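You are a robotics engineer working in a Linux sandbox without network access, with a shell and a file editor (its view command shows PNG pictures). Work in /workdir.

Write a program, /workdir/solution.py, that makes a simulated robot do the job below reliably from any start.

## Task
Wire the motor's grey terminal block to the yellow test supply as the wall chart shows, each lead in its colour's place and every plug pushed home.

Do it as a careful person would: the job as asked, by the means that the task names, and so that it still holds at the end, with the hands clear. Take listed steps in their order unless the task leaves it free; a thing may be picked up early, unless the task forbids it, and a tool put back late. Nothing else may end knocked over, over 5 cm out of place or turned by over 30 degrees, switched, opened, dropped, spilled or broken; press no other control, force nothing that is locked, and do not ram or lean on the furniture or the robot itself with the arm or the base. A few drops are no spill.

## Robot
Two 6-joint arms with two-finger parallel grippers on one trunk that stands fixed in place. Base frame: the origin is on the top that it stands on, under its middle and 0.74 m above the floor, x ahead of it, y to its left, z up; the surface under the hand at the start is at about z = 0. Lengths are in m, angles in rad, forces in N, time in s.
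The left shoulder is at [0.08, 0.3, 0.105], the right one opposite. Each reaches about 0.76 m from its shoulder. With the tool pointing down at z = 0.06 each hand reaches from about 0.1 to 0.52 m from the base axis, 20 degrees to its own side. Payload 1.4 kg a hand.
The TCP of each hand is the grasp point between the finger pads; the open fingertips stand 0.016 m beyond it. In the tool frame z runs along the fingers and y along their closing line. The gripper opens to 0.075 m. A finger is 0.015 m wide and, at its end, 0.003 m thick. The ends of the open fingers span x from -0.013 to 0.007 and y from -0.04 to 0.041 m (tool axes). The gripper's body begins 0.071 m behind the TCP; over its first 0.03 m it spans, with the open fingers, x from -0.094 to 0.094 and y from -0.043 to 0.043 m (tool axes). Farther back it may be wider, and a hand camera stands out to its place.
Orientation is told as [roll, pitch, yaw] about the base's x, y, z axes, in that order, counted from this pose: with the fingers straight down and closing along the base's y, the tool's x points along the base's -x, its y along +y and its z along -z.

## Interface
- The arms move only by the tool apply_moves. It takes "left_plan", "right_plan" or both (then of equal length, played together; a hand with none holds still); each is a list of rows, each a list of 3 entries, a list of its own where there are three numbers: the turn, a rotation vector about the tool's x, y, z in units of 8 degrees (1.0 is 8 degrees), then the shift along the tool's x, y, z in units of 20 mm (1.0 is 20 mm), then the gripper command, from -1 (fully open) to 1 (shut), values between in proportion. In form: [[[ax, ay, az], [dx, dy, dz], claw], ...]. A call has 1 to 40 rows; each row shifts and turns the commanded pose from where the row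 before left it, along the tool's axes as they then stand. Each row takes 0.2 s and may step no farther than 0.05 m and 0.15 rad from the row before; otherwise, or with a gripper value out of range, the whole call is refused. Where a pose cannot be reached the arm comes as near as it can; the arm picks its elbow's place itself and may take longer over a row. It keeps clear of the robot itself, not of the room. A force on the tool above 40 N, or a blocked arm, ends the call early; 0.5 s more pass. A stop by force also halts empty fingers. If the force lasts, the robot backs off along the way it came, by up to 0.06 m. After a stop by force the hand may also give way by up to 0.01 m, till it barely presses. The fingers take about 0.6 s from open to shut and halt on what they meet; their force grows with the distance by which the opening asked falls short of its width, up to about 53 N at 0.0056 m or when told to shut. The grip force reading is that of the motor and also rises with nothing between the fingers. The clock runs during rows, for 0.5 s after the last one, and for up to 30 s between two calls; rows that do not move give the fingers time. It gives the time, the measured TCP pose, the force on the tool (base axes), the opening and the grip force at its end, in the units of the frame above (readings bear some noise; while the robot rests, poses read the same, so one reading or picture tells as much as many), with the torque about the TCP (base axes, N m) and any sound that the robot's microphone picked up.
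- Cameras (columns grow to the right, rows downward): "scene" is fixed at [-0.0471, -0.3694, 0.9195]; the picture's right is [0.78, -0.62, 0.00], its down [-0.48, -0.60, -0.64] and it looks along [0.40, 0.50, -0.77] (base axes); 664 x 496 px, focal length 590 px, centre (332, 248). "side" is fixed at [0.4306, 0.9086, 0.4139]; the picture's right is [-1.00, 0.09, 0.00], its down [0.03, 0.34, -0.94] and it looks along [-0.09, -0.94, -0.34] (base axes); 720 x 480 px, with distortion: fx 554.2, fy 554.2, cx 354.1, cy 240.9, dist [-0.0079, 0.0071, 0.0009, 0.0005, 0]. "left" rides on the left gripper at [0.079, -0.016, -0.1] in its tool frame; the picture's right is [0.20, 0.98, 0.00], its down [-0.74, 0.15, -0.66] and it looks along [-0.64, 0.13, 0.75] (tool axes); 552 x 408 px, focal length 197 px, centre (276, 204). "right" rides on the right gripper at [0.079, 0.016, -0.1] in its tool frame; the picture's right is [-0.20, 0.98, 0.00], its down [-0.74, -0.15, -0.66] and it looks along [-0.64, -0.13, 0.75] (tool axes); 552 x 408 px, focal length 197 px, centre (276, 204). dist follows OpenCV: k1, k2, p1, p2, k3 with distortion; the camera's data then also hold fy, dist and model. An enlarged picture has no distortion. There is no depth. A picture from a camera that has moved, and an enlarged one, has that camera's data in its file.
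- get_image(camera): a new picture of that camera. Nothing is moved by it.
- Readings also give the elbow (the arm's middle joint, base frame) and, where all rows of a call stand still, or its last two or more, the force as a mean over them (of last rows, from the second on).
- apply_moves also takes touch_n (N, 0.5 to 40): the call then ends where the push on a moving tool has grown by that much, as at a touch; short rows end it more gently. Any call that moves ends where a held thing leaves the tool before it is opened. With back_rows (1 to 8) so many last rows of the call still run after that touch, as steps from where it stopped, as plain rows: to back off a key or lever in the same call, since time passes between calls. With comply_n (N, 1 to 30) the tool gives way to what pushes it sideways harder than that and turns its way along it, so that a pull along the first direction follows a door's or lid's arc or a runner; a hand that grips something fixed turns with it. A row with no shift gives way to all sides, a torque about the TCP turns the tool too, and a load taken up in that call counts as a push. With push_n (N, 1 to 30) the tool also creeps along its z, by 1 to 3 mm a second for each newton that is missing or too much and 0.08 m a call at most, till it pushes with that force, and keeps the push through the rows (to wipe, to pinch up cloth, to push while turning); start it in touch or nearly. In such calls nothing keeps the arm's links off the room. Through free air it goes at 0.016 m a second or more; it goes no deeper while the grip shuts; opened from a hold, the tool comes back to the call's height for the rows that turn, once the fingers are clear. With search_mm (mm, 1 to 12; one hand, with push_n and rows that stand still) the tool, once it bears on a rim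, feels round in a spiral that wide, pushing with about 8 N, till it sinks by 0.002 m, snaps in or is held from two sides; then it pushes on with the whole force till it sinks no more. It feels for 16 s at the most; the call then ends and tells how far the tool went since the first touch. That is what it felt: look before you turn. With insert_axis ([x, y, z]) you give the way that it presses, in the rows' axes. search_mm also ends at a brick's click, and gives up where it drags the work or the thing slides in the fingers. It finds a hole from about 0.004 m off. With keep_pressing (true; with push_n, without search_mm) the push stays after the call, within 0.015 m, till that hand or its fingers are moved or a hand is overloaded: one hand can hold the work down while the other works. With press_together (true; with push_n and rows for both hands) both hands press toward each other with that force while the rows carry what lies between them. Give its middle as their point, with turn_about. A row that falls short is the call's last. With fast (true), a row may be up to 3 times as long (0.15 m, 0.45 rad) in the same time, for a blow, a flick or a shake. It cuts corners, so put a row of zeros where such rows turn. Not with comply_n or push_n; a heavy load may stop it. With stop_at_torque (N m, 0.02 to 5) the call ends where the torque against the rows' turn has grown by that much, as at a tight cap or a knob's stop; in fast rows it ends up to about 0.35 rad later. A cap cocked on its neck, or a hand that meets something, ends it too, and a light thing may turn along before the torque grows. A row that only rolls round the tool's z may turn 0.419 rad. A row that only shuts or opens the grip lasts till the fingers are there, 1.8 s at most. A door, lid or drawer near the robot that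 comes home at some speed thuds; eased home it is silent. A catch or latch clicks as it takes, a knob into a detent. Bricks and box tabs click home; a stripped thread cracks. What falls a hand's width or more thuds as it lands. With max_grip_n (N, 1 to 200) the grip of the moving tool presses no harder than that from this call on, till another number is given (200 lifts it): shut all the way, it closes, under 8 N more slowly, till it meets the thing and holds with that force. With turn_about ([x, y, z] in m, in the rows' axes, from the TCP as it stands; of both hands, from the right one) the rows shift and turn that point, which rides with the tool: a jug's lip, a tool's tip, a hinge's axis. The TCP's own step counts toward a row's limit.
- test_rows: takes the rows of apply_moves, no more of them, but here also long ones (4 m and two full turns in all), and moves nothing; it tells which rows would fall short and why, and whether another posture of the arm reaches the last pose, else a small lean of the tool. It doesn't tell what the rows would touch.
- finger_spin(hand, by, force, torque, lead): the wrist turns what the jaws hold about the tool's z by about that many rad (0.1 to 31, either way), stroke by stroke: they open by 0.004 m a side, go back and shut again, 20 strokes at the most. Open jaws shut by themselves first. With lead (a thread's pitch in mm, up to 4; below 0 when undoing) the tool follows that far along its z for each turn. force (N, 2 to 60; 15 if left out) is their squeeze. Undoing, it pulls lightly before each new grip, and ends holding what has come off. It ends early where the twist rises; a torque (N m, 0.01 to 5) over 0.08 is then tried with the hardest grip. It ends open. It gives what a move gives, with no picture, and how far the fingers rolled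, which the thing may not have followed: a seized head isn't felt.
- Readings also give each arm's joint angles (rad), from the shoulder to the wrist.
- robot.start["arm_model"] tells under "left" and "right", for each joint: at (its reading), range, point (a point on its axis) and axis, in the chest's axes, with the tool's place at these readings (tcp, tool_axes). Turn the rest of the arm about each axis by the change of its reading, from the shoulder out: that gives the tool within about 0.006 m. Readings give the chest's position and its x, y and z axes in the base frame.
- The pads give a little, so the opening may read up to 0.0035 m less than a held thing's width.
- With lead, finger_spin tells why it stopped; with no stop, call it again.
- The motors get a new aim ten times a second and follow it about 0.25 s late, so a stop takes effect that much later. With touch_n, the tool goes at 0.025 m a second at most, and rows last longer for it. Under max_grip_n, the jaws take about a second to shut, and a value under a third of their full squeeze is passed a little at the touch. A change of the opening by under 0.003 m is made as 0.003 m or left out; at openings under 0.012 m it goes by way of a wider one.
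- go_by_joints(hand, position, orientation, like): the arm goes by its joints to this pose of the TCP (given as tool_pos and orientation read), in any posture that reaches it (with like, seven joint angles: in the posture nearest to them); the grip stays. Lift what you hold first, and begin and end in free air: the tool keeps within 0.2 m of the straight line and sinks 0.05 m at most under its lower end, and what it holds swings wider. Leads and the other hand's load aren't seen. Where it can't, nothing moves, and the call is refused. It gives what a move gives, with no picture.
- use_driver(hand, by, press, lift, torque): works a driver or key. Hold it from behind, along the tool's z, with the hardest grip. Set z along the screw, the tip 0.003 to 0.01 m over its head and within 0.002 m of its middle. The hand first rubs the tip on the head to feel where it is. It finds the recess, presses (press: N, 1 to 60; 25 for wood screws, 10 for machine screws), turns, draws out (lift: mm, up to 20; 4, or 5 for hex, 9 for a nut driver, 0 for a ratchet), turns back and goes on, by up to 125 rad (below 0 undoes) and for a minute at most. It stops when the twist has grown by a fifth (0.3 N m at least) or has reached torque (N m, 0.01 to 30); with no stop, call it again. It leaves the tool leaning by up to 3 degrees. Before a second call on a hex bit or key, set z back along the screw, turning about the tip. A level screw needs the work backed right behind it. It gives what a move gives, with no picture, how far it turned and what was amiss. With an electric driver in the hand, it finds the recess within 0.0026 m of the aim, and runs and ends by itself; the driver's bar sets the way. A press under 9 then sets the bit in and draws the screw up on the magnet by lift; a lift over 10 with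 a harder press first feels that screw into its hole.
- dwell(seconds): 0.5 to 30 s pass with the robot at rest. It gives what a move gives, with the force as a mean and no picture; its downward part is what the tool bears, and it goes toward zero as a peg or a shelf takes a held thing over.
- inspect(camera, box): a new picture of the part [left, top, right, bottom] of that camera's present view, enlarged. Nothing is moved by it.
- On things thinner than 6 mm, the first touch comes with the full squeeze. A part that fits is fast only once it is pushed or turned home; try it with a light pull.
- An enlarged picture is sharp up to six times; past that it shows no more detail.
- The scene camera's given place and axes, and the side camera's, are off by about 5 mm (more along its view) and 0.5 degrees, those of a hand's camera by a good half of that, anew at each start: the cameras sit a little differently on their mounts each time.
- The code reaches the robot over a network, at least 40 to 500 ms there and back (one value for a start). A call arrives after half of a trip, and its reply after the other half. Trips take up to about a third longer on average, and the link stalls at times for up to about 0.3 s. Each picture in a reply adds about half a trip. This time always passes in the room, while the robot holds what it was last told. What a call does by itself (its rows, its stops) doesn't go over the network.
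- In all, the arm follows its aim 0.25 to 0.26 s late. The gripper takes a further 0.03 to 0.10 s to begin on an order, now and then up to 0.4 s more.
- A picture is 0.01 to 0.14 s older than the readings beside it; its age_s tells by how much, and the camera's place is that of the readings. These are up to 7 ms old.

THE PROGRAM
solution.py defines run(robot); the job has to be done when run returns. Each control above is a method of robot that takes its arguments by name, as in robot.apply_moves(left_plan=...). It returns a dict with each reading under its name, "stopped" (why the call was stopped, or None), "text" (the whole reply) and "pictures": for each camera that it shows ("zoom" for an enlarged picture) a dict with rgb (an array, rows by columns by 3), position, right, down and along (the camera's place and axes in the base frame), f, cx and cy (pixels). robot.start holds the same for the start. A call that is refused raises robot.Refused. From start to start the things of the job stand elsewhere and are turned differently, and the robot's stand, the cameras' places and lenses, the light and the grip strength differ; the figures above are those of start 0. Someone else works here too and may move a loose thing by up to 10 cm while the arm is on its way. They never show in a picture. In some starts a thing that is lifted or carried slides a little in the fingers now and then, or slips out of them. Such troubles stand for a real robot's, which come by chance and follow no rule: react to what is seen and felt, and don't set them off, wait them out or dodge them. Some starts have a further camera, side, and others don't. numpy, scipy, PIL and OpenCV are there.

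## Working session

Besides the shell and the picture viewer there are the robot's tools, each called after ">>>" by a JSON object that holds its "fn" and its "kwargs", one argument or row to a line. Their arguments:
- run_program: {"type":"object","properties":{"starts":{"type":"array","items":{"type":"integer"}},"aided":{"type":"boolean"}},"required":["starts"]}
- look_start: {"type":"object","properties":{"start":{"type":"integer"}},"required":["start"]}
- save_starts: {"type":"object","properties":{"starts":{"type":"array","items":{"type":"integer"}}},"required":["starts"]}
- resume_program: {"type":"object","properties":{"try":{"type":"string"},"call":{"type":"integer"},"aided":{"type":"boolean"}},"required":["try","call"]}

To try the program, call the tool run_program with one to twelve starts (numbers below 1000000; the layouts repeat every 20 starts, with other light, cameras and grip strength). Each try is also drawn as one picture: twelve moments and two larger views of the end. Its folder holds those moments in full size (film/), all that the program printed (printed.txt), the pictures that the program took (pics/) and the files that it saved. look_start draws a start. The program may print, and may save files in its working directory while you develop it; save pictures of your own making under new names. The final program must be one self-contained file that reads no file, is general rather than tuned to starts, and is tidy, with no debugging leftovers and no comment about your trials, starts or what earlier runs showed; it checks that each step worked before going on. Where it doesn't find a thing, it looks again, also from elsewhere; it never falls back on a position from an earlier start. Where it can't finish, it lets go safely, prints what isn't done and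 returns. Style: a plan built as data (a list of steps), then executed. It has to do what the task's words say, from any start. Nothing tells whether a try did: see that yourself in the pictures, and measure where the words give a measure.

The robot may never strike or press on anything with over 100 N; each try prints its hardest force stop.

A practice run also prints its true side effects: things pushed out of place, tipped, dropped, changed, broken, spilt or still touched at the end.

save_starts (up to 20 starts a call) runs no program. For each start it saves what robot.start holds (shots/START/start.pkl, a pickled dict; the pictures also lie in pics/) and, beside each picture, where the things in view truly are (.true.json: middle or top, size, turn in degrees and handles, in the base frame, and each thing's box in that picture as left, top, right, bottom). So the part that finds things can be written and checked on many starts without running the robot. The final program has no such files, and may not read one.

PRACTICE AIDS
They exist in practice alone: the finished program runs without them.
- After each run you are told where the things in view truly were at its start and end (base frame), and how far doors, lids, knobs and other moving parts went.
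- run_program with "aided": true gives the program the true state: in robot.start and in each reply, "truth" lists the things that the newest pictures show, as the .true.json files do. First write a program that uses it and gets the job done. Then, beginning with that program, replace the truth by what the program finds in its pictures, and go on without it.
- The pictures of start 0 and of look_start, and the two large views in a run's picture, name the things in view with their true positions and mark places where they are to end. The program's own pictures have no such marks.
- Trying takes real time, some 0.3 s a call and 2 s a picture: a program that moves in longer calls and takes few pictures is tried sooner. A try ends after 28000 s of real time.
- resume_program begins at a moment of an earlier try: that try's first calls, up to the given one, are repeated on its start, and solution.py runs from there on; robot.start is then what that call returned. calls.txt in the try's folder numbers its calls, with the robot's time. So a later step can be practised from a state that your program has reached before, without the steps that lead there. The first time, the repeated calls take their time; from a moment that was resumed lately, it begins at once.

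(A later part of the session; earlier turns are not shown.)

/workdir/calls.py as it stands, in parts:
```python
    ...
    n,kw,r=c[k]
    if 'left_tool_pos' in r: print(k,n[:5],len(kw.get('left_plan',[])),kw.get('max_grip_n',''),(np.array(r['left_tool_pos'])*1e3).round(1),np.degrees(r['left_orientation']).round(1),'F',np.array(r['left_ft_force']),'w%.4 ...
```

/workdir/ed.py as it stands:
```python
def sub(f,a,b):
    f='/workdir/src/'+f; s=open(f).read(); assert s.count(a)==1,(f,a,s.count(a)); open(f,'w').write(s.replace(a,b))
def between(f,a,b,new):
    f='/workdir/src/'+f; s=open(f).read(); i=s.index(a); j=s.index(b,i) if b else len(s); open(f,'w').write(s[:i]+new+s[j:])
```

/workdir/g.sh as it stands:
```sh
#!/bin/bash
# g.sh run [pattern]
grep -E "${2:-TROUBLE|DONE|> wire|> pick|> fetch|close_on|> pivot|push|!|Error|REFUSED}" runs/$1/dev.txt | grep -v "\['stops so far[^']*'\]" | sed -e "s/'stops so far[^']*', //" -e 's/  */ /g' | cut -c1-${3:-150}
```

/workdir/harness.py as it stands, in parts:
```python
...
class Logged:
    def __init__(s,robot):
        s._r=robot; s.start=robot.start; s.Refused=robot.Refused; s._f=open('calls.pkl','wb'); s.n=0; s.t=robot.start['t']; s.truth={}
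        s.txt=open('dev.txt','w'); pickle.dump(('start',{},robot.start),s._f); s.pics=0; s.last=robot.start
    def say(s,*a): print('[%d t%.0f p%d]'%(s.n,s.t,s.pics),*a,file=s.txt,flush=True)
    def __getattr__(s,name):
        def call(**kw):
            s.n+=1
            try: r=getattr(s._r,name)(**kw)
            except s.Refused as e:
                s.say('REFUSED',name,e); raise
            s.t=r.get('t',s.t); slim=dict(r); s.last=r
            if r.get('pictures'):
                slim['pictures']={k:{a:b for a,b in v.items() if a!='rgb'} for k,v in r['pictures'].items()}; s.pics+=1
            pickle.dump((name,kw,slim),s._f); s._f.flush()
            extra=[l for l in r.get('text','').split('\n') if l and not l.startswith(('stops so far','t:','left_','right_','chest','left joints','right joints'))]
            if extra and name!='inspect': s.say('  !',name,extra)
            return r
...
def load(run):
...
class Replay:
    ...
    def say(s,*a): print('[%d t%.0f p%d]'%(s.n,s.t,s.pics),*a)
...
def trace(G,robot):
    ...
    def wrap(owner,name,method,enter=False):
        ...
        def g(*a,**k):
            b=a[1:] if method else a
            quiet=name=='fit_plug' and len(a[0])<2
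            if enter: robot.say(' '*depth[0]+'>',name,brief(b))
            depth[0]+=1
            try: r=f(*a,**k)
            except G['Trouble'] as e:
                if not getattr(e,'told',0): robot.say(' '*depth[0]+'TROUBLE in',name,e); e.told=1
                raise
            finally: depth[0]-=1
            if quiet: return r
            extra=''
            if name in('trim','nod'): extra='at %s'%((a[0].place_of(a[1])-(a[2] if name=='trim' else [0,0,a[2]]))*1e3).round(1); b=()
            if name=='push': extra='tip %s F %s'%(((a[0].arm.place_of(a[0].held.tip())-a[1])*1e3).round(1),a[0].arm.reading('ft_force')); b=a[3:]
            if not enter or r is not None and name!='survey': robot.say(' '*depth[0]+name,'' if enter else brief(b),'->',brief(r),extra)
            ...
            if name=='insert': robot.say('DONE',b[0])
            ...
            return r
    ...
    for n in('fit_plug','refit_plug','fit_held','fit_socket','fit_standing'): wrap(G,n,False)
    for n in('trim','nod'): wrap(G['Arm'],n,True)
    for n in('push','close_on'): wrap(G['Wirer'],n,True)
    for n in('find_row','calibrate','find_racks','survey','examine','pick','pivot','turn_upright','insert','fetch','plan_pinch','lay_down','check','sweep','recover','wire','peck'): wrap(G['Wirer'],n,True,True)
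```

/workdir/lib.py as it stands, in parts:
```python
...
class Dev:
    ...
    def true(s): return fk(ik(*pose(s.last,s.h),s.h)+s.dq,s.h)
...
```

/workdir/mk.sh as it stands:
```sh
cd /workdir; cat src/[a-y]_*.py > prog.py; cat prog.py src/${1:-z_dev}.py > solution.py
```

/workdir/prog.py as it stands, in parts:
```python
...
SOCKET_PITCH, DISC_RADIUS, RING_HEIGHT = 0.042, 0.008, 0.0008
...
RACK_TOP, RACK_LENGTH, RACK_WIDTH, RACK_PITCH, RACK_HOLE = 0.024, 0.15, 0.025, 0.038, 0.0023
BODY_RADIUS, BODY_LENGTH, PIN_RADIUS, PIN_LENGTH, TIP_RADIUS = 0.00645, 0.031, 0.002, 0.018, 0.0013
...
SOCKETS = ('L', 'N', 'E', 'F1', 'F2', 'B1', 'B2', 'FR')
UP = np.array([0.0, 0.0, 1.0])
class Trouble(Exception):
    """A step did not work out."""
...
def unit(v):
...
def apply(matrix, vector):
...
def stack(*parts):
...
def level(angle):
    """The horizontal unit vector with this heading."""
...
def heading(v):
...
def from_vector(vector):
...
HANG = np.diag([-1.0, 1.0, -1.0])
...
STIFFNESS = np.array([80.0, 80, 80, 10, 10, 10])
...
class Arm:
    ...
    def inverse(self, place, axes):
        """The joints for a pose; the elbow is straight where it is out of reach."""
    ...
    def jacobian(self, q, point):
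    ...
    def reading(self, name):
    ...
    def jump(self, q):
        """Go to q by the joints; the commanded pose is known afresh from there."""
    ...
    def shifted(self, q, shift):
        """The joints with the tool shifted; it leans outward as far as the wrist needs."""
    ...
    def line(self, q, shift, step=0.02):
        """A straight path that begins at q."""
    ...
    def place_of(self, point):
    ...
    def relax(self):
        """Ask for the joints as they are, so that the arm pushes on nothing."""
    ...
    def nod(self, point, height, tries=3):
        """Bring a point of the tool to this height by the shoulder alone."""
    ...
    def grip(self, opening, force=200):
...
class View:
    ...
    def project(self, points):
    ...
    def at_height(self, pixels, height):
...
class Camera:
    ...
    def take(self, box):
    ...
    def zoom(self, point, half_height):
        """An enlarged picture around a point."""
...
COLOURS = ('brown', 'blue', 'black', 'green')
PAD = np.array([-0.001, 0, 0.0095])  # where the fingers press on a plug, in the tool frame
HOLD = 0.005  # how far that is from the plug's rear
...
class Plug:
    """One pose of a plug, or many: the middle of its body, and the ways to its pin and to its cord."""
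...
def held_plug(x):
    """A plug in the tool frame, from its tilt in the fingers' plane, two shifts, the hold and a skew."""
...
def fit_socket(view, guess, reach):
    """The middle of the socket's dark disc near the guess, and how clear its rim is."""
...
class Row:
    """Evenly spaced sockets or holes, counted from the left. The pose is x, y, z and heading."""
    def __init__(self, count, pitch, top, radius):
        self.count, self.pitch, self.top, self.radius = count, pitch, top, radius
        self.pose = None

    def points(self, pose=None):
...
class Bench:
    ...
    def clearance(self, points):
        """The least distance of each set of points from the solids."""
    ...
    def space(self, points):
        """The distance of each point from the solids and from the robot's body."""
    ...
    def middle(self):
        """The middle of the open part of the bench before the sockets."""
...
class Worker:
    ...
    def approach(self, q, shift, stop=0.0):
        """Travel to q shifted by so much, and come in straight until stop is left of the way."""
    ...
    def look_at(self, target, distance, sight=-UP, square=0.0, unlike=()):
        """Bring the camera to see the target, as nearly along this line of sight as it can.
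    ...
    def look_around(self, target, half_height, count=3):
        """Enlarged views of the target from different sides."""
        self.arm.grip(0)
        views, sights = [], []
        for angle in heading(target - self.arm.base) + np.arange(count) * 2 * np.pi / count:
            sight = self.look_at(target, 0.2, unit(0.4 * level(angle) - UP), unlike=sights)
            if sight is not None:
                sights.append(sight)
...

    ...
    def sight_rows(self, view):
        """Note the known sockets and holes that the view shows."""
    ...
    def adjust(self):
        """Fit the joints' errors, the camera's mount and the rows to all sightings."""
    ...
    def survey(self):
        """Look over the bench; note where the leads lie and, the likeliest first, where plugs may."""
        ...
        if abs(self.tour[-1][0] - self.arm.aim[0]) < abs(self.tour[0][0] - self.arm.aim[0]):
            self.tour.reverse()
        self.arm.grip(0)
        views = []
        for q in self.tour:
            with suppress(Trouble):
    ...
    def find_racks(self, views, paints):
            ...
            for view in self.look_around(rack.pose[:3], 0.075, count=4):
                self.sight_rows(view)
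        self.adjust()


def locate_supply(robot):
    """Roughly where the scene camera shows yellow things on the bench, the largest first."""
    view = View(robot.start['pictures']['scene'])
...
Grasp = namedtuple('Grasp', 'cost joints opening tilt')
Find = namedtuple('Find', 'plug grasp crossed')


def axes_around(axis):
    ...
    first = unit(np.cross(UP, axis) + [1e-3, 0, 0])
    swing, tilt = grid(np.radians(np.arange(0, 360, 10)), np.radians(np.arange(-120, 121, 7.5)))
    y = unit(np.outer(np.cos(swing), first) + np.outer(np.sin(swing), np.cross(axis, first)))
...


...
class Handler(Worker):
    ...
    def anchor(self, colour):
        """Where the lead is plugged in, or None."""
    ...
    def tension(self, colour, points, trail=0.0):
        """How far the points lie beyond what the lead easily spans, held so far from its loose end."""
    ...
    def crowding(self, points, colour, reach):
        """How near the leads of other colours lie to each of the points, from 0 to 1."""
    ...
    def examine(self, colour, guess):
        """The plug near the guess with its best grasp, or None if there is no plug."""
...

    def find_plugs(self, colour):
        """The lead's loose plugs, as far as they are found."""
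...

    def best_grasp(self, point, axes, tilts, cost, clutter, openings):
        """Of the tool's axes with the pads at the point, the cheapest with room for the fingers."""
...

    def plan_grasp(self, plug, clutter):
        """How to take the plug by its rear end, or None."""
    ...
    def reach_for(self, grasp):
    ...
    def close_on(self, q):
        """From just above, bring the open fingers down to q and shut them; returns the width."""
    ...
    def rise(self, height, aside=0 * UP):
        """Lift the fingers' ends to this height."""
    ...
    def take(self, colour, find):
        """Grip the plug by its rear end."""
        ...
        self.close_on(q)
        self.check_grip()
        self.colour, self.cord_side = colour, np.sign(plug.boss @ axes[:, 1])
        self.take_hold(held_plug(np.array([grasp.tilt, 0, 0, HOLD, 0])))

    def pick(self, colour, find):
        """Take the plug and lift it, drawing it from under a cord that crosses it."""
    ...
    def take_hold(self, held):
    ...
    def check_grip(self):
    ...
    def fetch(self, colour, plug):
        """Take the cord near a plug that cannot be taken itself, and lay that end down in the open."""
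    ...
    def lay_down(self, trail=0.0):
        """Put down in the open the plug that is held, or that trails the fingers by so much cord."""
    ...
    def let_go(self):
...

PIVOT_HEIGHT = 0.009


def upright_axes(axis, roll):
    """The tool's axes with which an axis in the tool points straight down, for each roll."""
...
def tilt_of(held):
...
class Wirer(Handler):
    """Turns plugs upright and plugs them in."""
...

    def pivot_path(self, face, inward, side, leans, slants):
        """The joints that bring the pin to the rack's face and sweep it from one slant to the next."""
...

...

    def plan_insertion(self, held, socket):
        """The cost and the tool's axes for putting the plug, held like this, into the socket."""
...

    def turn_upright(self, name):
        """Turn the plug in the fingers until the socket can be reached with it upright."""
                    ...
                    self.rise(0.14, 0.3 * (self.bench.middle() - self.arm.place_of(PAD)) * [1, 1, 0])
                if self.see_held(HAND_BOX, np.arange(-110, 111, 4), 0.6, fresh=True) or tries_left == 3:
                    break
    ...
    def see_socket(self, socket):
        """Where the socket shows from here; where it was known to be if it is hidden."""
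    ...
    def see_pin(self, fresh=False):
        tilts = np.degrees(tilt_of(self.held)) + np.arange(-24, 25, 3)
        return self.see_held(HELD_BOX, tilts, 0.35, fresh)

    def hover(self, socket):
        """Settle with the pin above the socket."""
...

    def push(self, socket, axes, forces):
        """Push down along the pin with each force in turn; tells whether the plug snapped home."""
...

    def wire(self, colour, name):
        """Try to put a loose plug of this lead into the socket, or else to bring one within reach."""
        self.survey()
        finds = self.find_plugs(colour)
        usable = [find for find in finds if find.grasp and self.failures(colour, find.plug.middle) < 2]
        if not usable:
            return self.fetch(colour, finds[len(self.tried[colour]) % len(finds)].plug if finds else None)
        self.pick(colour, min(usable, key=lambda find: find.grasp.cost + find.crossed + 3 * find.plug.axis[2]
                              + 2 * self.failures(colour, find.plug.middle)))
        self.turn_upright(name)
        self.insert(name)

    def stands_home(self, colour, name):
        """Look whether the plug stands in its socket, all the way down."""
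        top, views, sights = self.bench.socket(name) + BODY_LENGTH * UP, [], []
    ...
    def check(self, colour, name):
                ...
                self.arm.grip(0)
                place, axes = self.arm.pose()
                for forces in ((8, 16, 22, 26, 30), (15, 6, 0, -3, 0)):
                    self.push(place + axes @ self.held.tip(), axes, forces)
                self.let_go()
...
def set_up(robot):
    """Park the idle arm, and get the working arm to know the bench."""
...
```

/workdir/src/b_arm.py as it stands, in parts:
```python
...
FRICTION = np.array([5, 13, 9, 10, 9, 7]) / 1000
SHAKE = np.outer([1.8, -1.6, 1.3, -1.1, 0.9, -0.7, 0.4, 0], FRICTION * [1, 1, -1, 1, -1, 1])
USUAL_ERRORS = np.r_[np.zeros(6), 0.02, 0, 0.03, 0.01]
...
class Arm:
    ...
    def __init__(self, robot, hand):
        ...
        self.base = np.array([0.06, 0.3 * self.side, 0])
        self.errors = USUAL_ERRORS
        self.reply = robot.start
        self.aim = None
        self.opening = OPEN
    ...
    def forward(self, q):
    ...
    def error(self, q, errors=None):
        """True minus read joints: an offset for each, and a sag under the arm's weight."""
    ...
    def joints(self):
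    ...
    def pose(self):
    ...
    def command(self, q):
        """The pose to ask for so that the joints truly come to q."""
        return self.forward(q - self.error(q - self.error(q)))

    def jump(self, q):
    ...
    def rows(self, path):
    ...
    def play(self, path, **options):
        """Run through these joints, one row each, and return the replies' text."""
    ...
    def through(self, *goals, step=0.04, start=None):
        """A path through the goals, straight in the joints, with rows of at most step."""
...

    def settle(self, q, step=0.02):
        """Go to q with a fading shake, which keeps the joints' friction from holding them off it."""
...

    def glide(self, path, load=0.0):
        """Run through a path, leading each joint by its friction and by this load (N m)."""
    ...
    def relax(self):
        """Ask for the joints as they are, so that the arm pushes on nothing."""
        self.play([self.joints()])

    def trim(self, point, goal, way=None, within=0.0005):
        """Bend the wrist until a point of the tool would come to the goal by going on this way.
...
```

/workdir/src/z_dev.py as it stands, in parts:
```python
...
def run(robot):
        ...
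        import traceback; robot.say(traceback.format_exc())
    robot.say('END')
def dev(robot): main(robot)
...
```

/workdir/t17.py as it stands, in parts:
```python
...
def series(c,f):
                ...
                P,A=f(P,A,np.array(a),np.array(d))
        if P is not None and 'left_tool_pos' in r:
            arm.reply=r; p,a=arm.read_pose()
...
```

```bash
cd /workdir && ./g.sh 020_start21 "TROUBLE|DONE|> wire|> pick|> fetch|close_on|> pivot|examine ->|plan_pinch ->|lay_down|!|REFUSED" 190 | head -190
```

```text
[73 t128 p38] > wire (brown L)
[112 t191 p60] > pick (brown Find(Plug([ 49. 167. 6.] ax[ 1. 0.04 -0. ] boss[ 0. -1. 0.]) Grasp(c0.64 o0.026 t60)))
[113 t193 p60] TROUBLE in pick there is no free way
[116 t197 p60] > wire (brown L)
[155 t262 p82] > pick (brown Find(Plug([ 49. 167. 6.] ax[ 1. 0.04 -0. ] boss[ 0. -1. 0.]) Grasp(c0.64 o0.026 t60)))
[156 t264 p82] TROUBLE in pick there is no free way
[159 t268 p82] > wire (brown L)
[198 t341 p104] > pick (brown Find(Plug([ 188. -178. 6.] ax[ 0.99 0.16 -0. ] boss[ 0.2 -1. 0.2]) Grasp(c3.26 o0.021 t-90)))
[217 t369 p105] close_on ([-1.2238 0.6176 1.4989 0.6792 -0.0481 1.4375]) -> 0.0118 
[219 t371 p106] > pivot (0.2793)
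[238 t398 p108] TROUBLE in turn_upright the plug is not seen in the fingers
[239 t400 p108] > lay_down ()
[244 t408 p108] > wire (brown F1)
[283 t475 p130] > pick (brown Find(Plug([153. 127. 6.] ax[-0.67 0.75 0. ] boss[0.7 0.7 0.2]) Grasp(c1.23 o0.026 t112)))
[307 t506 p131] close_on ([-1.0918 -0.3855 2.5737 0.5756 0.1095 0.2687]) -> 0.0118 
[309 t508 p132] > pivot (0.2793)
[328 t535 p134] > pivot (0.2793)
[381 t600 p144] ! apply_moves ['heard: snap']
[389 t611 p144] DONE F1
[389 t611 p144] > wire (green E)
[428 t682 p166] > pick (green Find(Plug([234. -17. 6.] ax[ 0.24 0.97 -0. ] boss[ 1. -0.2 0. ]) Grasp(c0.39 o0.026 t82)))
[446 t707 p167] close_on ([-1.1904 0.6716 1.3895 1.1879 0.0749 -0.6066]) -> 0.012 
[448 t709 p168] > pivot (0.2793)
[465 t736 p169] > pivot (0.2793)
[482 t760 p170] > pivot (0.2793)
[604 t899 p188] TROUBLE in peck the plug does not snap home
[605 t900 p188] > lay_down ()
[610 t909 p188] > wire (green E)
[649 t982 p210] > pick (green Find(Plug([228. 391. 6.] ax[ 0.81 0.59 -0. ] boss[ 0.6 -0.8 0.2]) Grasp(c0.48 o0.026 t-90)))
[667 t1008 p211] close_on ([ 0.5162 -0.0871 2.3568 0.8719 0. 0.1014]) -> 0.0123 
[669 t1010 p212] > pivot (0.2793)
[686 t1035 p213] > pivot (0.2793)
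[703 t1058 p214] > pivot (0.2793)
[722 t1083 p216] TROUBLE in turn_upright the plug is not seen in the fingers
[723 t1085 p216] > lay_down ()
[728 t1094 p216] > wire (green E)
[767 t1159 p238] > pick (green Find(Plug([217. -52. 6.] ax[-0.97 -0.25 -0. ] boss[-0.2 1. -0.2]) Grasp(c0.40 o0.026 t82)))
[782 t1180 p239] close_on ([-0.9673 0.5927 1.5177 1.0751 -0.1234 1.2278]) -> 0.012 
[784 t1182 p240] > pivot (0.2793)
[801 t1208 p241] > pivot (0.2793)
[1014 t1447 p283] TROUBLE in insert the pin does not find the socket
[1015 t1449 p283] > lay_down ()
[1020 t1457 p283] > wire (green FR)
[1059 t1525 p305] > pick (green Find(Plug([278. 10. 6.] ax[-0.52 0.85 -0. ] boss[0.9 0.5 0. ]) Grasp(c0.34 o0.026 t90)))
[1072 t1546 p306] close_on ([-0.9415 0.6125 1.458 1.0712 0. -0.0707]) -> 0.012 
[1074 t1548 p307] > pivot (0.6283)
[1087 t1568 p307] REFUSED apply_moves row 1 steps farther than a row can; nothing moved
[1088 t1570 p307] > lay_down ()
[1093 t1578 p307] > wire (green FR)
[1132 t1647 p329] > pick (green Find(Plug([176. 44. 6.] ax[ 0.6 0.8 -0. ] boss[ 0.7 -0.6 -0.3]) Grasp(c0.38 o0.026 t90)))
[1149 t1669 p330] close_on ([-1.2954 0.2404 2.0004 0.9008 0. -0.9272]) -> 0.0122 
[1151 t1671 p331] > pivot (0.6283)
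[1331 t1886 p353] TROUBLE in insert the socket is out of reach
[1332 t1888 p353] > lay_down ()
[1337 t1895 p353] > wire (green FR)
[1376 t1962 p375] > pick (green Find(Plug([264. -9. 6.] ax[-0.14 0.99 0. ] boss[1. 0.1 0. ]) Grasp(c0.34 o0.026 t90)))
[1395 t1988 p376] close_on ([-1.0406 0.6237 1.4397 1.0782 0. -0.3698]) -> 0.012 
[1397 t1990 p377] > pivot (0.6283)
[1414 t2014 p378] > pivot (0.6283)
[1431 t2038 p379] > pivot (0.6283)
[1448 t2061 p380] TROUBLE in turn_upright the plug does not turn upright
[1449 t2062 p380] > lay_down ()
[1454 t2071 p380] > wire (blue N)
[1493 t2134 p402] > pick (blue Find(Plug([258. 285. 6.] ax[ 0.16 -0.99 0. ] boss[-1. -0.2 0. ]) Grasp(c0.47 o0.026 t-90)))
[1506 t2154 p403] close_on ([-0.2177 -0.1403 2.403 0.8789 -0. -1.1801]) -> 0.012 
[1508 t2156 p404] > pivot (0.2793)
[1616 t2290 p418] TROUBLE in peck the plug does not snap home
[1617 t2291 p418] > lay_down ()
[1622 t2299 p418] > wire (blue N)
[1661 t2366 p440] > pick (blue Find(Plug([254. 215. 12.] ax[ 0.55 0.82 -0.17] boss[ 0.7 -0.6 -0.3]) Grasp(c1.21 o0.026 t-68)))
[1677 t2388 p441] close_on ([-0.452 -0.1651 2.3694 0.9045 0.2195 1.4208]) -> 0.0118 
[1679 t2390 p442] > pivot (0.2793)
[1981 t2718 p485] TROUBLE in insert the pin does not find the socket
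[1982 t2719 p485] > lay_down ()
[1987 t2727 p485] > wire (blue N)
[2026 t2791 p507] > fetch (blue Plug([271. 253. 6.] ax[ 1. 0.01 -0. ] boss[-0. -1. -0.2]))
[2044 t2828 p510] close_on ([ 0.0452 -0.0228 2.2966 0.8677 0. 0.7194]) -> 0.0025 
[2045 t2830 p510] > lay_down (0.06025)
[2050 t2839 p510] > wire (blue B2)
[2089 t2906 p532] > pick (blue Find(Plug([245. 199. 6.] ax[ 0.56 -0.83 0. ] boss[-0.8 -0.5 -0.2]) Grasp(c1.80 o0.021 t-75) CROSSED))
[2106 t2932 p533] close_on ([-0.4675 -0.268 2.479 0.7003 -0.1257 -0.4912]) -> 0.012 
[2109 t2935 p534] > pivot (0.4887)
[2126 t2961 p535] TROUBLE in turn_upright the way is out of reach
[2127 t2963 p535] > lay_down ()
[2132 t2971 p535] > wire (blue B2)
[2171 t3033 p557] > pick (blue Find(Plug([274. 216. 6.] ax[0.98 0.19 0. ] boss[ 0.2 -1. -0.2]) Grasp(c3.98 o0.021 t-90)))
[2186 t3055 p558] close_on ([-0.0839 -0.0582 2.366 0.728 -0.3333 0.3133]) -> 0.0118 
[2188 t3057 p559] > pivot (0.4887)
[2205 t3082 p560] TROUBLE in turn_upright the way is out of reach
[2206 t3084 p560] > lay_down ()
```

```bash
cd /workdir && python3 - <<'E'
import json,glob
f=sorted(glob.glob('shots/0/**/*.true.json',recursive=True)); print(f)
names={}
for g in f:
    d=json.load(open(g))
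    for t in (d if isinstance(d,list) else d.get('things',d)):
        names[t.get('name') if isinstance(t,dict) else t]=t
for k,v in names.items(): print(str(v)[:200])
E
ls; cat rp.py; cat pv.py | head -40
```

```text
['shots/0/pics/000_left.true.json', 'shots/0/pics/000_right.true.json', 'shots/0/pics/000_scene.true.json', 'shots/0/pics/000_side.true.json']
{'name': 'black lead', 'centre': [0.14, 0.167, 0.002], 'corners': [[0.121, 0.358, 0.003], [0.162, -0.039, 0.005], [0.162, -0.039, 0.005], [0.133, 0.359, 0.005]], 'top_z': 0.005, 'box': [447, 270, 565,
{'name': 'black plug', 'centre': [0.154, -0.049, 0.006], 'size': [0.022, 0.013, 0.049], 'yaw': 72.0, 'tilt': 90, 'foot_top_z': [-0.001, 0.013], 'box': [439, 262, 465, 271]}
{'name': 'green lead', 'centre': [0.156, 0.215, 0.011], 'corners': [[0.118, 0.021, 0.007], [0.122, 0.023, 0.008], [0.217, 0.374, 0.002], [0.198, 0.379, 0.004]], 'top_z': 0.027, 'box': [476, 280, 522, 
{'name': 'green plug', 'centre': [0.106, 0.017, 0.007], 'size': [0.022, 0.013, 0.049], 'yaw': 41.0, 'tilt': 90, 'foot_top_z': [0.0, 0.014], 'box': [475, 273, 501, 284]}
{'name': 'brown lead', 'centre': [0.244, 0.049, 0.006], 'corners': [[0.176, 0.199, 0.007], [0.198, -0.08, 0.007], [0.313, -0.001, 0.007], [0.179, 0.202, 0.007]], 'top_z': 0.013, 'box': [371, 261, 481,
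{'name': 'brown plug', 'centre': [0.185, -0.084, 0.007], 'size': [0.022, 0.013, 0.049], 'yaw': 36.0, 'tilt': 90, 'foot_top_z': [0.0, 0.013], 'box': [421, 254, 439, 265]}
{'name': 'blue lead', 'centre': [0.246, 0.197, 0.005], 'corners': [[0.093, 0.105, 0.009], [0.093, 0.105, 0.009], [0.336, 0.325, 0.006], [0.333, 0.329, 0.012]], 'top_z': 0.014, 'box': [384, 299, 513, 3
{'name': 'blue plug', 'centre': [0.084, 0.096, 0.007], 'size': [0.022, 0.013, 0.049], 'yaw': 65.0, 'tilt': 90, 'foot_top_z': [-0.001, 0.015], 'box': [500, 292, 531, 303]}
{'name': 'inlet filter', 'centre': [0.365, -0.3, 0.014], 'size': [0.024, 0.024, 0.028], 'yaw': -90.0, 'tilt': 0, 'foot_top_z': [0.0, 0.028], 'box': [329, 220, 339, 233]}
{'name': 'valve diaphragm', 'centre': [0.3, -0.325, 0.007], 'size': [0.024, 0.024, 0.013], 'yaw': 90.0, 'tilt': 0, 'foot_top_z': [0.0, 0.013], 'box': [355, 222, 366, 229]}
{'name': 'valve plunger', 'centre': [0.245, -0.26, 0.019], 'size': [0.007, 0.007, 0.032], 'yaw': 90.0, 'tilt': 0, 'foot_top_z': [0.003, 0.035], 'box': [386, 221, 389, 232]}
__pycache__
an1.py
an2.py
an3.py
calls.py
cmdq.py
ds.py
e1.py
ed.py
fh.py
fits.py
g.sh
harness.py
held.pkl
heldfit.pkl
heldset.py
land.py
lib.py
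mk.sh
mont.py
obs0.pkl
obs1.pkl
obs3.pkl
pics
prog.py
pv.py
rp.py
runs
shots
solution.py
src
start0
t1.py
t10.py
t11.py
t12.py
t13.py
t14.py
t15.py
t16.py
t17.py
t18.py
t2.py
t3.py
t4.py
t5.py
t6.py
t7.py
t8.py
t9.py
th.py
th2.py
th3.py
v
"""replay a run offline with the current code until the calls diverge"""
import sys, harness, solution as S, traceback
r=harness.Replay(sys.argv[1]); first=int(sys.argv[2]) if len(sys.argv)>2 else 0
say=r.say; r.say=lambda *a: say(*a) if r.n>=first else None
harness.trace(vars(S),r)
try: S.dev(r)
except Exception: print(traceback.format_exc()[-600:])
"""pivots of a run: python3 pv.py run [calls]"""
import sys,re,pickle,numpy as np,harness
from cmdq import *
run='runs/'+sys.argv[1]; txt=open(run+'/dev.txt').read()
m=re.search(r'\] \[array\(.*?\)\] \[(.*?)\] \[',txt,re.S); rows=[np.array(eval(x)) for x in re.findall(r'array\((\[.*?\])\)',m[0])]; err=np.array(m[1].split(),float)
S={k:(n,kw,r,q,qc) for k,n,kw,r,p,P,q,qc in series(run)}
arm=Arm(R,'left'); arm.errors=err
F=pickle.load(open('heldfit.pkl','rb')); H=pickle.load(open('held.pkl','rb')); fit={h['no']:Plug(f[0],f[1],None) for h,f in zip(H,F) if h['run']==sys.argv[1]}
for m in re.finditer(r'\[(\d+) t\d+ p(\d+)\] +> pivot \((\S+)\)',txt):
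    k,no=int(m[1]),int(m[2])
    if no not in fit or k+14 not in S or 6!=S[k+3][1].get('max_grip_n'): continue
    a,b=fit[no-1],fit[no]
    q=S[k+12][3]; pl,ax=arm.forward(q+arm.error(q)); pad=pl+ax@PAD
    rack=min(rows[2:],key=lambda r:np.linalg.norm(r[:2]-pad[:2])); n=level(rack[3]+np.pi/2); n=n*np.sign((rack[:3]-pad)@n); face=rack[:3]*[1,1,0]-RACK_WIDTH/2*n; B=np.array([n,level(rack[3]),UP])
    def st(j,h,c=3):
        q=S[j][c]; pl,ax=arm.forward(q+arm.error(q)); return (B@(pl+ax@PAD-face)*1e3).round().astype(int),(B@(pl+ax@h.tip()-face)*1e3).round().astype(int),np.degrees(np.arcsin(ax@h.axis@n)).round()
    print(k,'%.0f->%.0f (%.0f)'%(np.degrees(tilt_of(a)),np.degrees(tilt_of(b)),np.degrees(float(m[3]))),'rack',rack[:2].round(2),n.round(0)[:2],'start pad,tip,slant',*st(k+2,a),'touch',*st(k+4,a)[1:],'end',*st(k+12,b))
    if str(k) in sys.argv[2:]:
        for j in range(k+1,k+17): print('    ',j,*st(j,a if j<k+8 else b),'cmd',st(j,a,4)[0],'F',(B@S[j][2]['left_ft_force']).round(),S[j][2]['left_grip_width'],S[j][2]['left_gripper_force'])
```

```bash
cd /workdir && cp -r src src_020 && python3 - <<'E'
from ed import *
sub('b_arm.py',"""        self.errors = USUAL_ERRORS
        self.reply = robot.start
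""","""        self.errors, self.bias = USUAL_ERRORS, np.zeros(6)
        self.reply = robot.start
""")
sub('b_arm.py',"""        return self.forward(q - self.error(q - self.error(q)))
""","""        return self.forward(q - self.error(q - self.error(q)) - self.bias)
""")
between('b_arm.py',"    def settle(self","    def glide(",'''    def settle(self, q):
        """Go to q with a fading shake, which frees the joints of their friction and shows their bias."""
        for _ in range(2):
            self.play(self.through(q + SHAKE[0], step=0.02) + list(q + SHAKE[1:]))
            change = np.clip(self.joints() - q + self.bias, -0.03, 0.03) - self.bias
            self.bias, self.aim = self.bias + change, q + change
            if np.all(np.abs(change) < 0.7 * FRICTION):
                break

''')
sub('b_arm.py',"""        self.play([self.joints()])

    def trim""","""        self.play(self.through(self.joints()))

    def trim""")
E
bash mk.sh; cat > t20.py <<'E'
# rack hole sightings per run
import sys,harness,importlib.util,numpy as np
open('old_prog.py','w').write(''.join(open(f).read() for f in sorted(__import__('glob').glob('src_020/[a-y]_*.py'))))
import old_prog as S
for run in sys.argv[1:]:
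    r=harness.Replay('runs/'+run)
    try: w=S.set_up(r)
    except Exception as e: print(run,repr(e)); continue
    print(run,[(rack.pose.round(3).tolist(),sorted(int(p) for row,p,*_ in w.sightings if row is rack)) for rack in w.bench.racks])
    import pickle
    pickle.dump(dict(rows=[x.pose for x in w.bench.rows()],err=w.arm.errors,cam=w.camera.errors,white=w.white,leads=w.leads,guesses=w.guesses,tour=w.tour),open('runs/'+run+'/state.pkl','wb'))
E
python3 t20.py 020_start20 020_start21 020_start22 020_start25
```

```text
020_start20 [([0.208, 0.293, 0.025, 0.019], [0, 0, 0, 1, 1, 1, 1, 2, 2, 2, 2, 3, 3, 3, 3]), ([0.214, -0.13, 0.026, 0.019], [0, 0, 0, 0, 1, 1, 1, 1, 2, 2, 2, 2, 3, 3, 3])]
020_start21 [([0.271, -0.088, 0.025, 0.006], [0, 0, 0, 0, 1, 1, 1, 1, 2, 2, 2, 2, 3, 3, 3, 3]), ([0.27, 0.338, 0.024, -0.001], [0, 0, 0, 0, 1, 1, 1, 1, 2, 2, 2, 2, 3, 3, 3, 3])]
020_start22 [([0.255, 0.216, 0.025, 0.012], [0, 0, 0, 0, 1, 1, 1, 1, 1, 2, 2, 2, 2, 2, 3, 3, 3, 3, 3]), ([0.252, 0.643, 0.025, 0.01], [0, 0, 0, 1, 1, 1, 1, 2, 2, 2, 2, 3, 3, 3]), ([0.3, 0.096, 0.024, 0.011], [])]
020_start25 [([0.258, 0.019, 0.025, 0.018], [0, 0, 0, 1, 2, 2, 2, 2, 3, 3, 3, 3]), ([0.254, 0.446, 0.026, 3.153], [0, 0, 0, 0, 1, 1, 1, 1, 2, 2, 2, 2, 3, 3, 3, 3])]
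```

```bash
cd /workdir && python3 - <<'E'
from ed import *
# racks
sub('f_job.py',"""                self.sight_rows(view)
        self.adjust()

""","""                self.sight_rows(view)
        self.adjust()
        for rack in bench.racks:
            rack.proven = len({place for row, place, *_ in self.sightings if row is rack}) > 1

""")
sub('e_bench.py',"        self.pose = None\n","        self.pose, self.proven = None, False\n")
sub('f_job.py',"""            self.tour.reverse()
        self.arm.grip(0)
""","""            self.tour.reverse()
        self.arm.jump(self.arm.aim)
        self.arm.grip(0)
""")
# finding
between('g_handler.py',"    def find_plugs(","    def best_grasp(",'''    def trouble_with(self, colour, find):
        """How hard the plug is to take; infinite if it has no grasp, or has resisted twice."""
        failures = self.failures(colour, find.plug.middle)
        if not find.grasp or failures > 1:
            return np.inf
        return find.grasp.cost + 1.5 * find.crossed + 3 * find.plug.axis[2] + 2 * failures

    def find_plugs(self, colour, count):
        """The lead's loose plugs at so many of the guessed places, up to one that is easy to take."""
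        known = [self.bench.socket(name) for name in self.bench.plugged]
        finds, loose = [], 2 if self.anchor(colour) is None else 1
        for guess in self.guesses[colour][:count]:
            find = self.examine(colour, guess)
            if find and all(np.linalg.norm((find.plug.middle - other)[:2]) > 0.012 for other in known):
                known.append(find.plug.middle)
                finds.append(find)
                if len(finds) == loose or self.trouble_with(colour, find) < EASY:
                    break
        return sorted(finds, key=lambda find: self.trouble_with(colour, find))

''')
sub('g_handler.py',"Find = namedtuple('Find', 'plug grasp crossed')\n","Find = namedtuple('Find', 'plug grasp crossed')\nEASY = 1.5\n")
sub('g_handler.py',"""        self.check_grip()
        self.colour, self.cord_side =""","""        self.check_grip()
        arm.grip(0)
        self.colour, self.cord_side =""")
sub('g_handler.py',"np.radians(np.arange(-120, 121, 7.5))","np.radians(np.arange(-105, 106, 7.5))")
between('h_wirer.py',"    def wire(","    def stands_home",'''    def wire(self, colour, name):
        """Try to put a loose plug of this lead into the socket, or else to bring one within reach."""
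        finds = self.find_plugs(colour, 2)
        if not finds or self.trouble_with(colour, finds[0]) > 2 * EASY:
            self.survey()
            finds = self.find_plugs(colour, 4)
        self.guesses[colour] = []
        if not finds or self.trouble_with(colour, finds[0]) == np.inf:
            return self.fetch(colour, finds[len(self.tried[colour]) % len(finds)].plug if finds else None)
        self.pick(colour, finds[0])
        self.turn_upright(name)
        self.insert(name)

''')
# pivot
between('h_wirer.py',"    def pivot_path(","    def plan_insertion",'''    def pivot_path(self, contact, inward, side, leans, slants):
        """The joints that bring the pin to the contact, right the plug about it, and then the tool."""
        lean = np.interp((0, 0, 0, 0, 0.1, 0.35, 0.6, 0.85, 1), (0, 1), leans)[:, None]
        slant = np.interp((0, 0, 0.22, 0.47, 0.72, 0.9, 1, 1, 1), (0, 1), slants)[:, None]
        x, z = side * (np.cos(lean) * inward - np.sin(lean) * UP), -np.cos(lean) * UP - np.sin(lean) * inward
        axes = stack(x, np.cross(z, x), z)
        pads = contact - np.linalg.norm(self.held.tip() - PAD) * (np.sin(slant) * inward - np.cos(slant) * UP)
        pads[0] -= 0.012 * inward
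        return self.arm.inverse(pads - apply(axes, PAD), axes)

    def plan_pivot(self, target):
        """The best path on any rack that turns the plug in the fingers to the target tilt."""
        arm, tilt, best = self.arm, tilt_of(self.held), None
        side, sweep = (1 if tilt > target else -1), abs(tilt - target)
        firsts = [slant for slant in np.radians([45, 35, 54, 62, 25, 72]) if abs(side * tilt - slant) < 0.95]
        for rack, facing, along, (worse, first), last in product(
                self.bench.racks, (-1, 1), np.arange(-0.06, 0.061, 0.01), enumerate(firsts[:4]), np.radians([12, 24])):
            first = min(first, last + sweep)
            inward = facing * level(rack.pose[3] + np.pi / 2)
            contact = np.r_[rack.pose[:2], PIVOT_HEIGHT] + along * level(rack.pose[3]) - (RACK_WIDTH / 2 + PIN_RADIUS) * inward
            path = self.pivot_path(contact, inward, side, (side * tilt - first, side * target - last), (first, last))
            margin = arm.margin(path).min()
            if margin < 0.05 or not rack.proven:
                continue
            outline = arm.outline(path, 0.013)
            room = min(self.bench.clearance(outline).min(), outline[..., 2].min() - 0.008)
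            ground = contact - np.outer(np.arange(-0.01, 0.05, 0.01), inward)
            cost = (10 * max(0.2 - margin, 0) + 100 * max(0.02 - room, 0) + 3 * max(1.1 - path[:, 2].min(), 0)
                    + 0.3 * worse + 50 * self.tension(self.colour, contact)
                    + 2 * self.crowding(ground, self.colour, 0.03).max() + 2 * np.linalg.norm(contact - arm.place_of(PAD)))
            if room > 0.004 and (best is None or cost < best[0]):
                best = cost, path, contact, inward
        if best is None:
            raise Trouble('no rack can be reached to turn the plug on')
        return best[1:]

    def loosen(self):
        """Ease the grip so far that the plug can turn in it."""
        for _ in range(3):
            self.arm.grip(0, 6)
            if self.arm.reading('gripper_force') < 13:
                return
            self.arm.grip(0)

    def pivot(self, target):
        """Lean the pin on a rack with a light grip, so that the plug turns in the fingers."""
        arm, lever = self.arm, np.linalg.norm(self.held.tip() - PAD)
        path, contact, inward = self.plan_pivot(target)
        places, axes = arm.forward(path)
        gaps = (contact - places - axes @ PAD) @ inward
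        self.approach(path[0], 0.06 * UP)
        self.loosen()
        force = lift = 0.0
        for count in range(len(path) + 1):
            before, after = np.minimum((count, count + 1), len(path) - 1)
            pad, rates = arm.place_of(PAD), inward @ arm.jacobian(path[after], PAD)
            gap = (contact - pad) @ inward
            lack = 0.8 * (gap - gaps[before]) / (rates @ (rates / STIFFNESS))
            force = np.clip(force + lack + 2 * (count == 1), 0, 8 * (count > 0))
            height = PIVOT_HEIGHT + np.sqrt(lever ** 2 - np.clip(gap, 0, gaps[1]) ** 2)
            lift = np.clip(lift + 0.5 * (height - pad[2]), -0.012, 0.008)
            goal = arm.shifted(path[after], lift * UP)
            arm.glide([goal + share * (path[before] - path[after]) for share in (2 / 3, 1 / 3, 0)], force * rates)
        arm.relax()
        arm.grip(0)
        self.take_hold(held_plug(np.array([target, 0, 0, HOLD, 0])))
        arm.glide(arm.line(arm.joints(), 0.005 * UP - 0.015 * inward))
        self.rise(0.1)

''')
sub('h_wirer.py',"np.arange(-110, 111, 4), 0.6, fresh=True)","np.arange(-120, 121, 4), 0.4, fresh=True)")
sub('h_wirer.py',"tilts, 0.35, fresh)","tilts, 0.5, fresh)")
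between('h_wirer.py',"    def push(","    def wire(",'''    def press(self, place, axes, force):
        """Press down along the pin, which stands at this place; tells whether the plug snapped home."""
        arm, tip = self.arm, self.held.tip()
        q = arm.inverse(np.r_[place[:2], arm.place_of(tip)[2]] - axes @ tip, axes)
        goal = q - force * arm.jacobian(q, tip)[2] / STIFFNESS
        return 'snap' in arm.play(arm.through(goal, step=0.008) + [goal])

    def push(self, place, axes):
        """Press ever harder while the pin goes in, then ease off; tells whether the plug is home."""
        arm, home = self.arm, False
        for force, deep in PUSH:
            off = arm.place_of(self.held.tip()) - place
            if home or np.hypot(*off[:2]) > 0.003 + force / 6000 or -off[2] < deep:
                break
            home = self.press(place, axes, force)
        for force in (22, 15, 6, 0, -3, 0) if home else (force / 2, 5, 0):
            self.press(place, axes, force)
        return home

    def peck(self, socket, bias):
        """Set the pin on the socket's mouth and push; returns whether it went home, and its aim's error."""
        arm, tip = self.arm, self.held.tip()
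        for _ in range(2):
            socket = self.see_socket(socket)
            if not arm.trim(tip, socket + bias):
                break
        arm.nod(tip, socket[2] - 0.005, tries=1)
        place, axes = arm.pose()
        view, landed = self.camera.zoom(socket, 0.02), place + axes @ tip
        if self.push(np.r_[landed[:2], socket[2]], axes):
            return True, bias
        arm.relax()
        self.check_grip()
        if arm.place_of(tip)[2] < socket[2] - 0.009:
            raise Trouble('the plug does not snap home')
        seen, quality = fit_socket(view, socket, 0.005)
        truly = view.at_height(view.project(landed), socket[2] + RING_HEIGHT)
        return False, ((landed - truly + (seen - socket) * (quality > 0.3)) * [1, 1, 0]).clip(-0.004, 0.004)

    def insert(self, name):
        """Guide the upright plug into the socket by eye, push it home and let go."""
        arm, socket = self.arm, self.bench.socket(name)
        for again in (False, True):
            if again:
                self.sweep(socket)
            for fresh in (True, False):
                self.hover(socket)
                if not self.see_pin(fresh):
                    raise Trouble('the plug is not seen in the fingers')
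                socket = self.see_socket(socket)
            arm.trim(self.held.tip(), socket, within=0.001)
            away, bias = level(heading(socket - self.camera.whole.place)), 0 * UP
            for count, guess in enumerate((0, 0, 0.0015, -0.0015)):
                arm.nod(self.held.tip(), socket[2] + 0.007)
                self.see_pin(fresh=count > 0)
                home, bias = self.peck(socket, bias + guess * away)
                if home:
                    self.bench.plugged[name] = self.colour
                    return self.let_go()
        raise Trouble('the pin does not find the socket')

''')
sub('h_wirer.py',"PIVOT_HEIGHT = 0.009\n","""PIVOT_HEIGHT = 0.009
PUSH = [(8, -1), (13, -1), (16, -1), (17, 0.002)] + [  # forces (N), and how deep the pin must be for each (m)
    (force, 0.009) for force in (20, 24, 27, 30, 32, 34)]
""")
sub('h_wirer.py',"""                self.arm.grip(0)
                place, axes = self.arm.pose()
                for forces in ((8, 16, 22, 26, 30), (15, 6, 0, -3, 0)):
                    self.push(place + axes @ self.held.tip(), axes, forces)
""","""                place, axes = self.arm.pose()
                self.push(place + axes @ self.held.tip() + PIN_LENGTH * UP, axes)
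""")
s=open('harness.py').read()
s=s.replace("""if name=='push': extra='tip %s F %s'%(((a[0].arm.place_of(a[0].held.tip())-a[1])*1e3).round(1),a[0].arm.reading('ft_force')); b=a[3:]""",
"""if name=='press': extra='tip %s F %s'%(((a[0].arm.place_of(a[0].held.tip())-a[1])*1e3).round(1),a[0].arm.reading('ft_force')); b=a[3:]
            if name=='settle': extra='bias %s off %s'%((a[0].bias*1e3).round(),((a[0].aim-a[1])*1e3).round()); b=()
            if name=='loosen': extra=a[0].arm.reading('gripper_force')
            if name=='plan_pivot': r0=r; extra='at %s in %s'%(r[1][:2].round(2),r[2][:2].round()); robot.say(' '*depth[0]+name,extra); return r""")
s=s.replace("for n in('trim','nod')","for n in('trim','nod','settle')").replace("for n in('push','close_on')","for n in('press','close_on','loosen','plan_pivot')")
s=s.replace("""            try: r=getattr(s._r,name)(**kw)
""","""            t0=time.time()
            try: r=getattr(s._r,name)(**kw); s.wall[name]=s.wall.get(name,0)+time.time()-t0
""").replace("s.pics=0; s.last=robot.start","s.pics=0; s.last=robot.start; s.wall={}; s.t0=time.time()")
open('harness.py','w').write(s)
s=open('src/z_dev.py').read()
s=s.replace("robot.say('END')","robot.say('END',robot.wall,harness.time.time()-robot.t0,harness.time.process_time())")
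open('src/z_dev.py','w').write(s)
E
bash mk.sh; sed -i 's/close_on|> pivot|push|/close_on|> pivot|> peck|/' g.sh
cat > mock.py <<'E'
"""kinematic stand-in for the robot, for the planning parts"""
import harness,pickle,numpy as np
from prog import *
class Mock:
    class Refused(Exception): pass
    def __init__(s,start):
        s.start=start; s.P=np.array(start['left_tool_pos']); s.A=Rotation.from_euler('xyz',start['left_orientation']).as_matrix()@HANG; s.t=0; s.n=0; s.w=0.012
    def reply(s):
        s.n+=1
        return dict(t=s.t,left_tool_pos=s.P,left_orientation=Rotation.from_matrix(s.A@HANG).as_euler('xyz'),stopped=None,text='',left_grip_width=s.w,left_gripper_force=9)
    def go_by_joints(s,hand,position,orientation,**k):
        s.P=np.array(position); s.A=Rotation.from_euler('xyz',orientation).as_matrix()@HANG; return s.reply()
    def apply_moves(s,left_plan,**k):
        for a,d,g in left_plan:
            if np.linalg.norm(d)*0.02>0.05 or np.linalg.norm(a)*np.radians(8)>0.15: raise s.Refused('row too long')
        for a,d,g in left_plan:
            s.P=s.P+s.A@np.array(d)*0.02; s.A=s.A@from_vector(np.array(a)*np.radians(8)); s.t+=.2
        s.t+=.7
        return s.reply()
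def make(run,shift=(0,0)):
    st=pickle.load(open('runs/%s/state.pkl'%run,'rb')); start=pickle.load(open('runs/%s/calls.pkl'%run,'rb'))[2]
    w=Wirer(Mock(start),'left'); b=w.bench; rows=[p+np.r_[shift,0,0] for p in st['rows']]
    b.supply.pose,b.block.pose=rows[:2]
    for p in rows[2:4]:
        r=Row(4,RACK_PITCH,RACK_TOP,RACK_HOLE); r.pose=p; r.proven=True; b.racks.append(r)
    w.leads={c:np.zeros((0,3)) for c in COLOURS}; w.white=st['white']
    return w
E
cat > t21.py <<'E'
from mock import *
from collections import Counter
import sys,traceback
np.set_printoptions(precision=3,suppress=True,linewidth=170)
rng=np.random.default_rng(int(sys.argv[1])); N=int(sys.argv[2]); res=Counter()
for i in range(N):
    run=['020_start20','020_start21','020_start22','020_start25'][i%4]
    w=make(run); arm=w.arm; b=w.bench
    while True:
        p=b.middle()+np.r_[rng.uniform(-.2,.13),rng.uniform(-.32,.3),BODY_RADIUS]
        if b.space(p)>0.02: break
    h=rng.uniform(0,2*np.pi); plug=Plug(p,level(h),level(h+rng.choice([-1,1])*np.pi/2))
    name=SOCKETS[rng.integers(8)]; stage='look'
    try:
        arm.grip(0); sights=[]
        for angle in heading(p-arm.base)+np.arange(3)*2*np.pi/3:
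            s=w.look_at(p,0.2,unit(0.4*level(angle)-UP),unlike=sights)
            if s is not None: sights.append(s)
        if len(sights)<2: raise Trouble('too few views')
        g=w.plan_grasp(plug,np.zeros((0,3)))
        if not g: res['no grasp']+=1; continue
        stage='reach'; w.reach_for(g); stage='close'; w.close_on(g.joints)
        w.colour,w.cord_side='blue',np.sign(plug.boss@arm.forward(g.joints)[1][:,1]); w.take_hold(held_plug(np.array([g.tilt+rng.normal()*.05,0,0,HOLD,0])))
        stage='rise'; w.rise(.09)
        w.see_held=lambda *a,**k:True
        stage='pivot'; w.turn_upright(name)
        w.take_hold(held_plug(np.array([tilt_of(w.held)+rng.normal()*.15,0,0,HOLD,0]))); stage='pivot2'; w.turn_upright(name)
        stage='hover'; w.hover(b.socket(name))
        stage='sweep'; w.sweep(b.socket(name))
        stage='lay'; w.rise(.12); w.lay_down()
        res['ok']+=1
    except (Trouble,Mock.Refused) as e:
        res[stage+': '+str(e)]+=1; fr=[f.name for f in traceback.extract_tb(e.__traceback__)][1:]
        print(i,run[-2:],stage,e,'p',p[:2],'r%.2f'%np.linalg.norm((p-arm.base)[:2]),name,'tilt',w.held and round(np.degrees(tilt_of(w.held))),'q',arm.aim,'/'.join(fr))
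print(res)
E
time python3 t21.py 0 80
```

```text
34 22 pivot no rack can be reached to turn the plug on p [0.067 0.18 ] r0.12 B1 tilt -103 q [-1.302 -0.375  2.247  1.387 -0.06   0.474] turn_upright/pivot/plan_pivot
45 21 pivot no rack can be reached to turn the plug on p [0.332 0.163] r0.30 FR tilt -96 q [-0.53   0.223  1.659  1.262  0.    -0.644] turn_upright/pivot/plan_pivot
Counter({'ok': 69, 'no grasp': 9, 'pivot: no rack can be reached to turn the plug on': 2})
real	1m18.990s
user	1m18.670s
sys	0m0.117s
```

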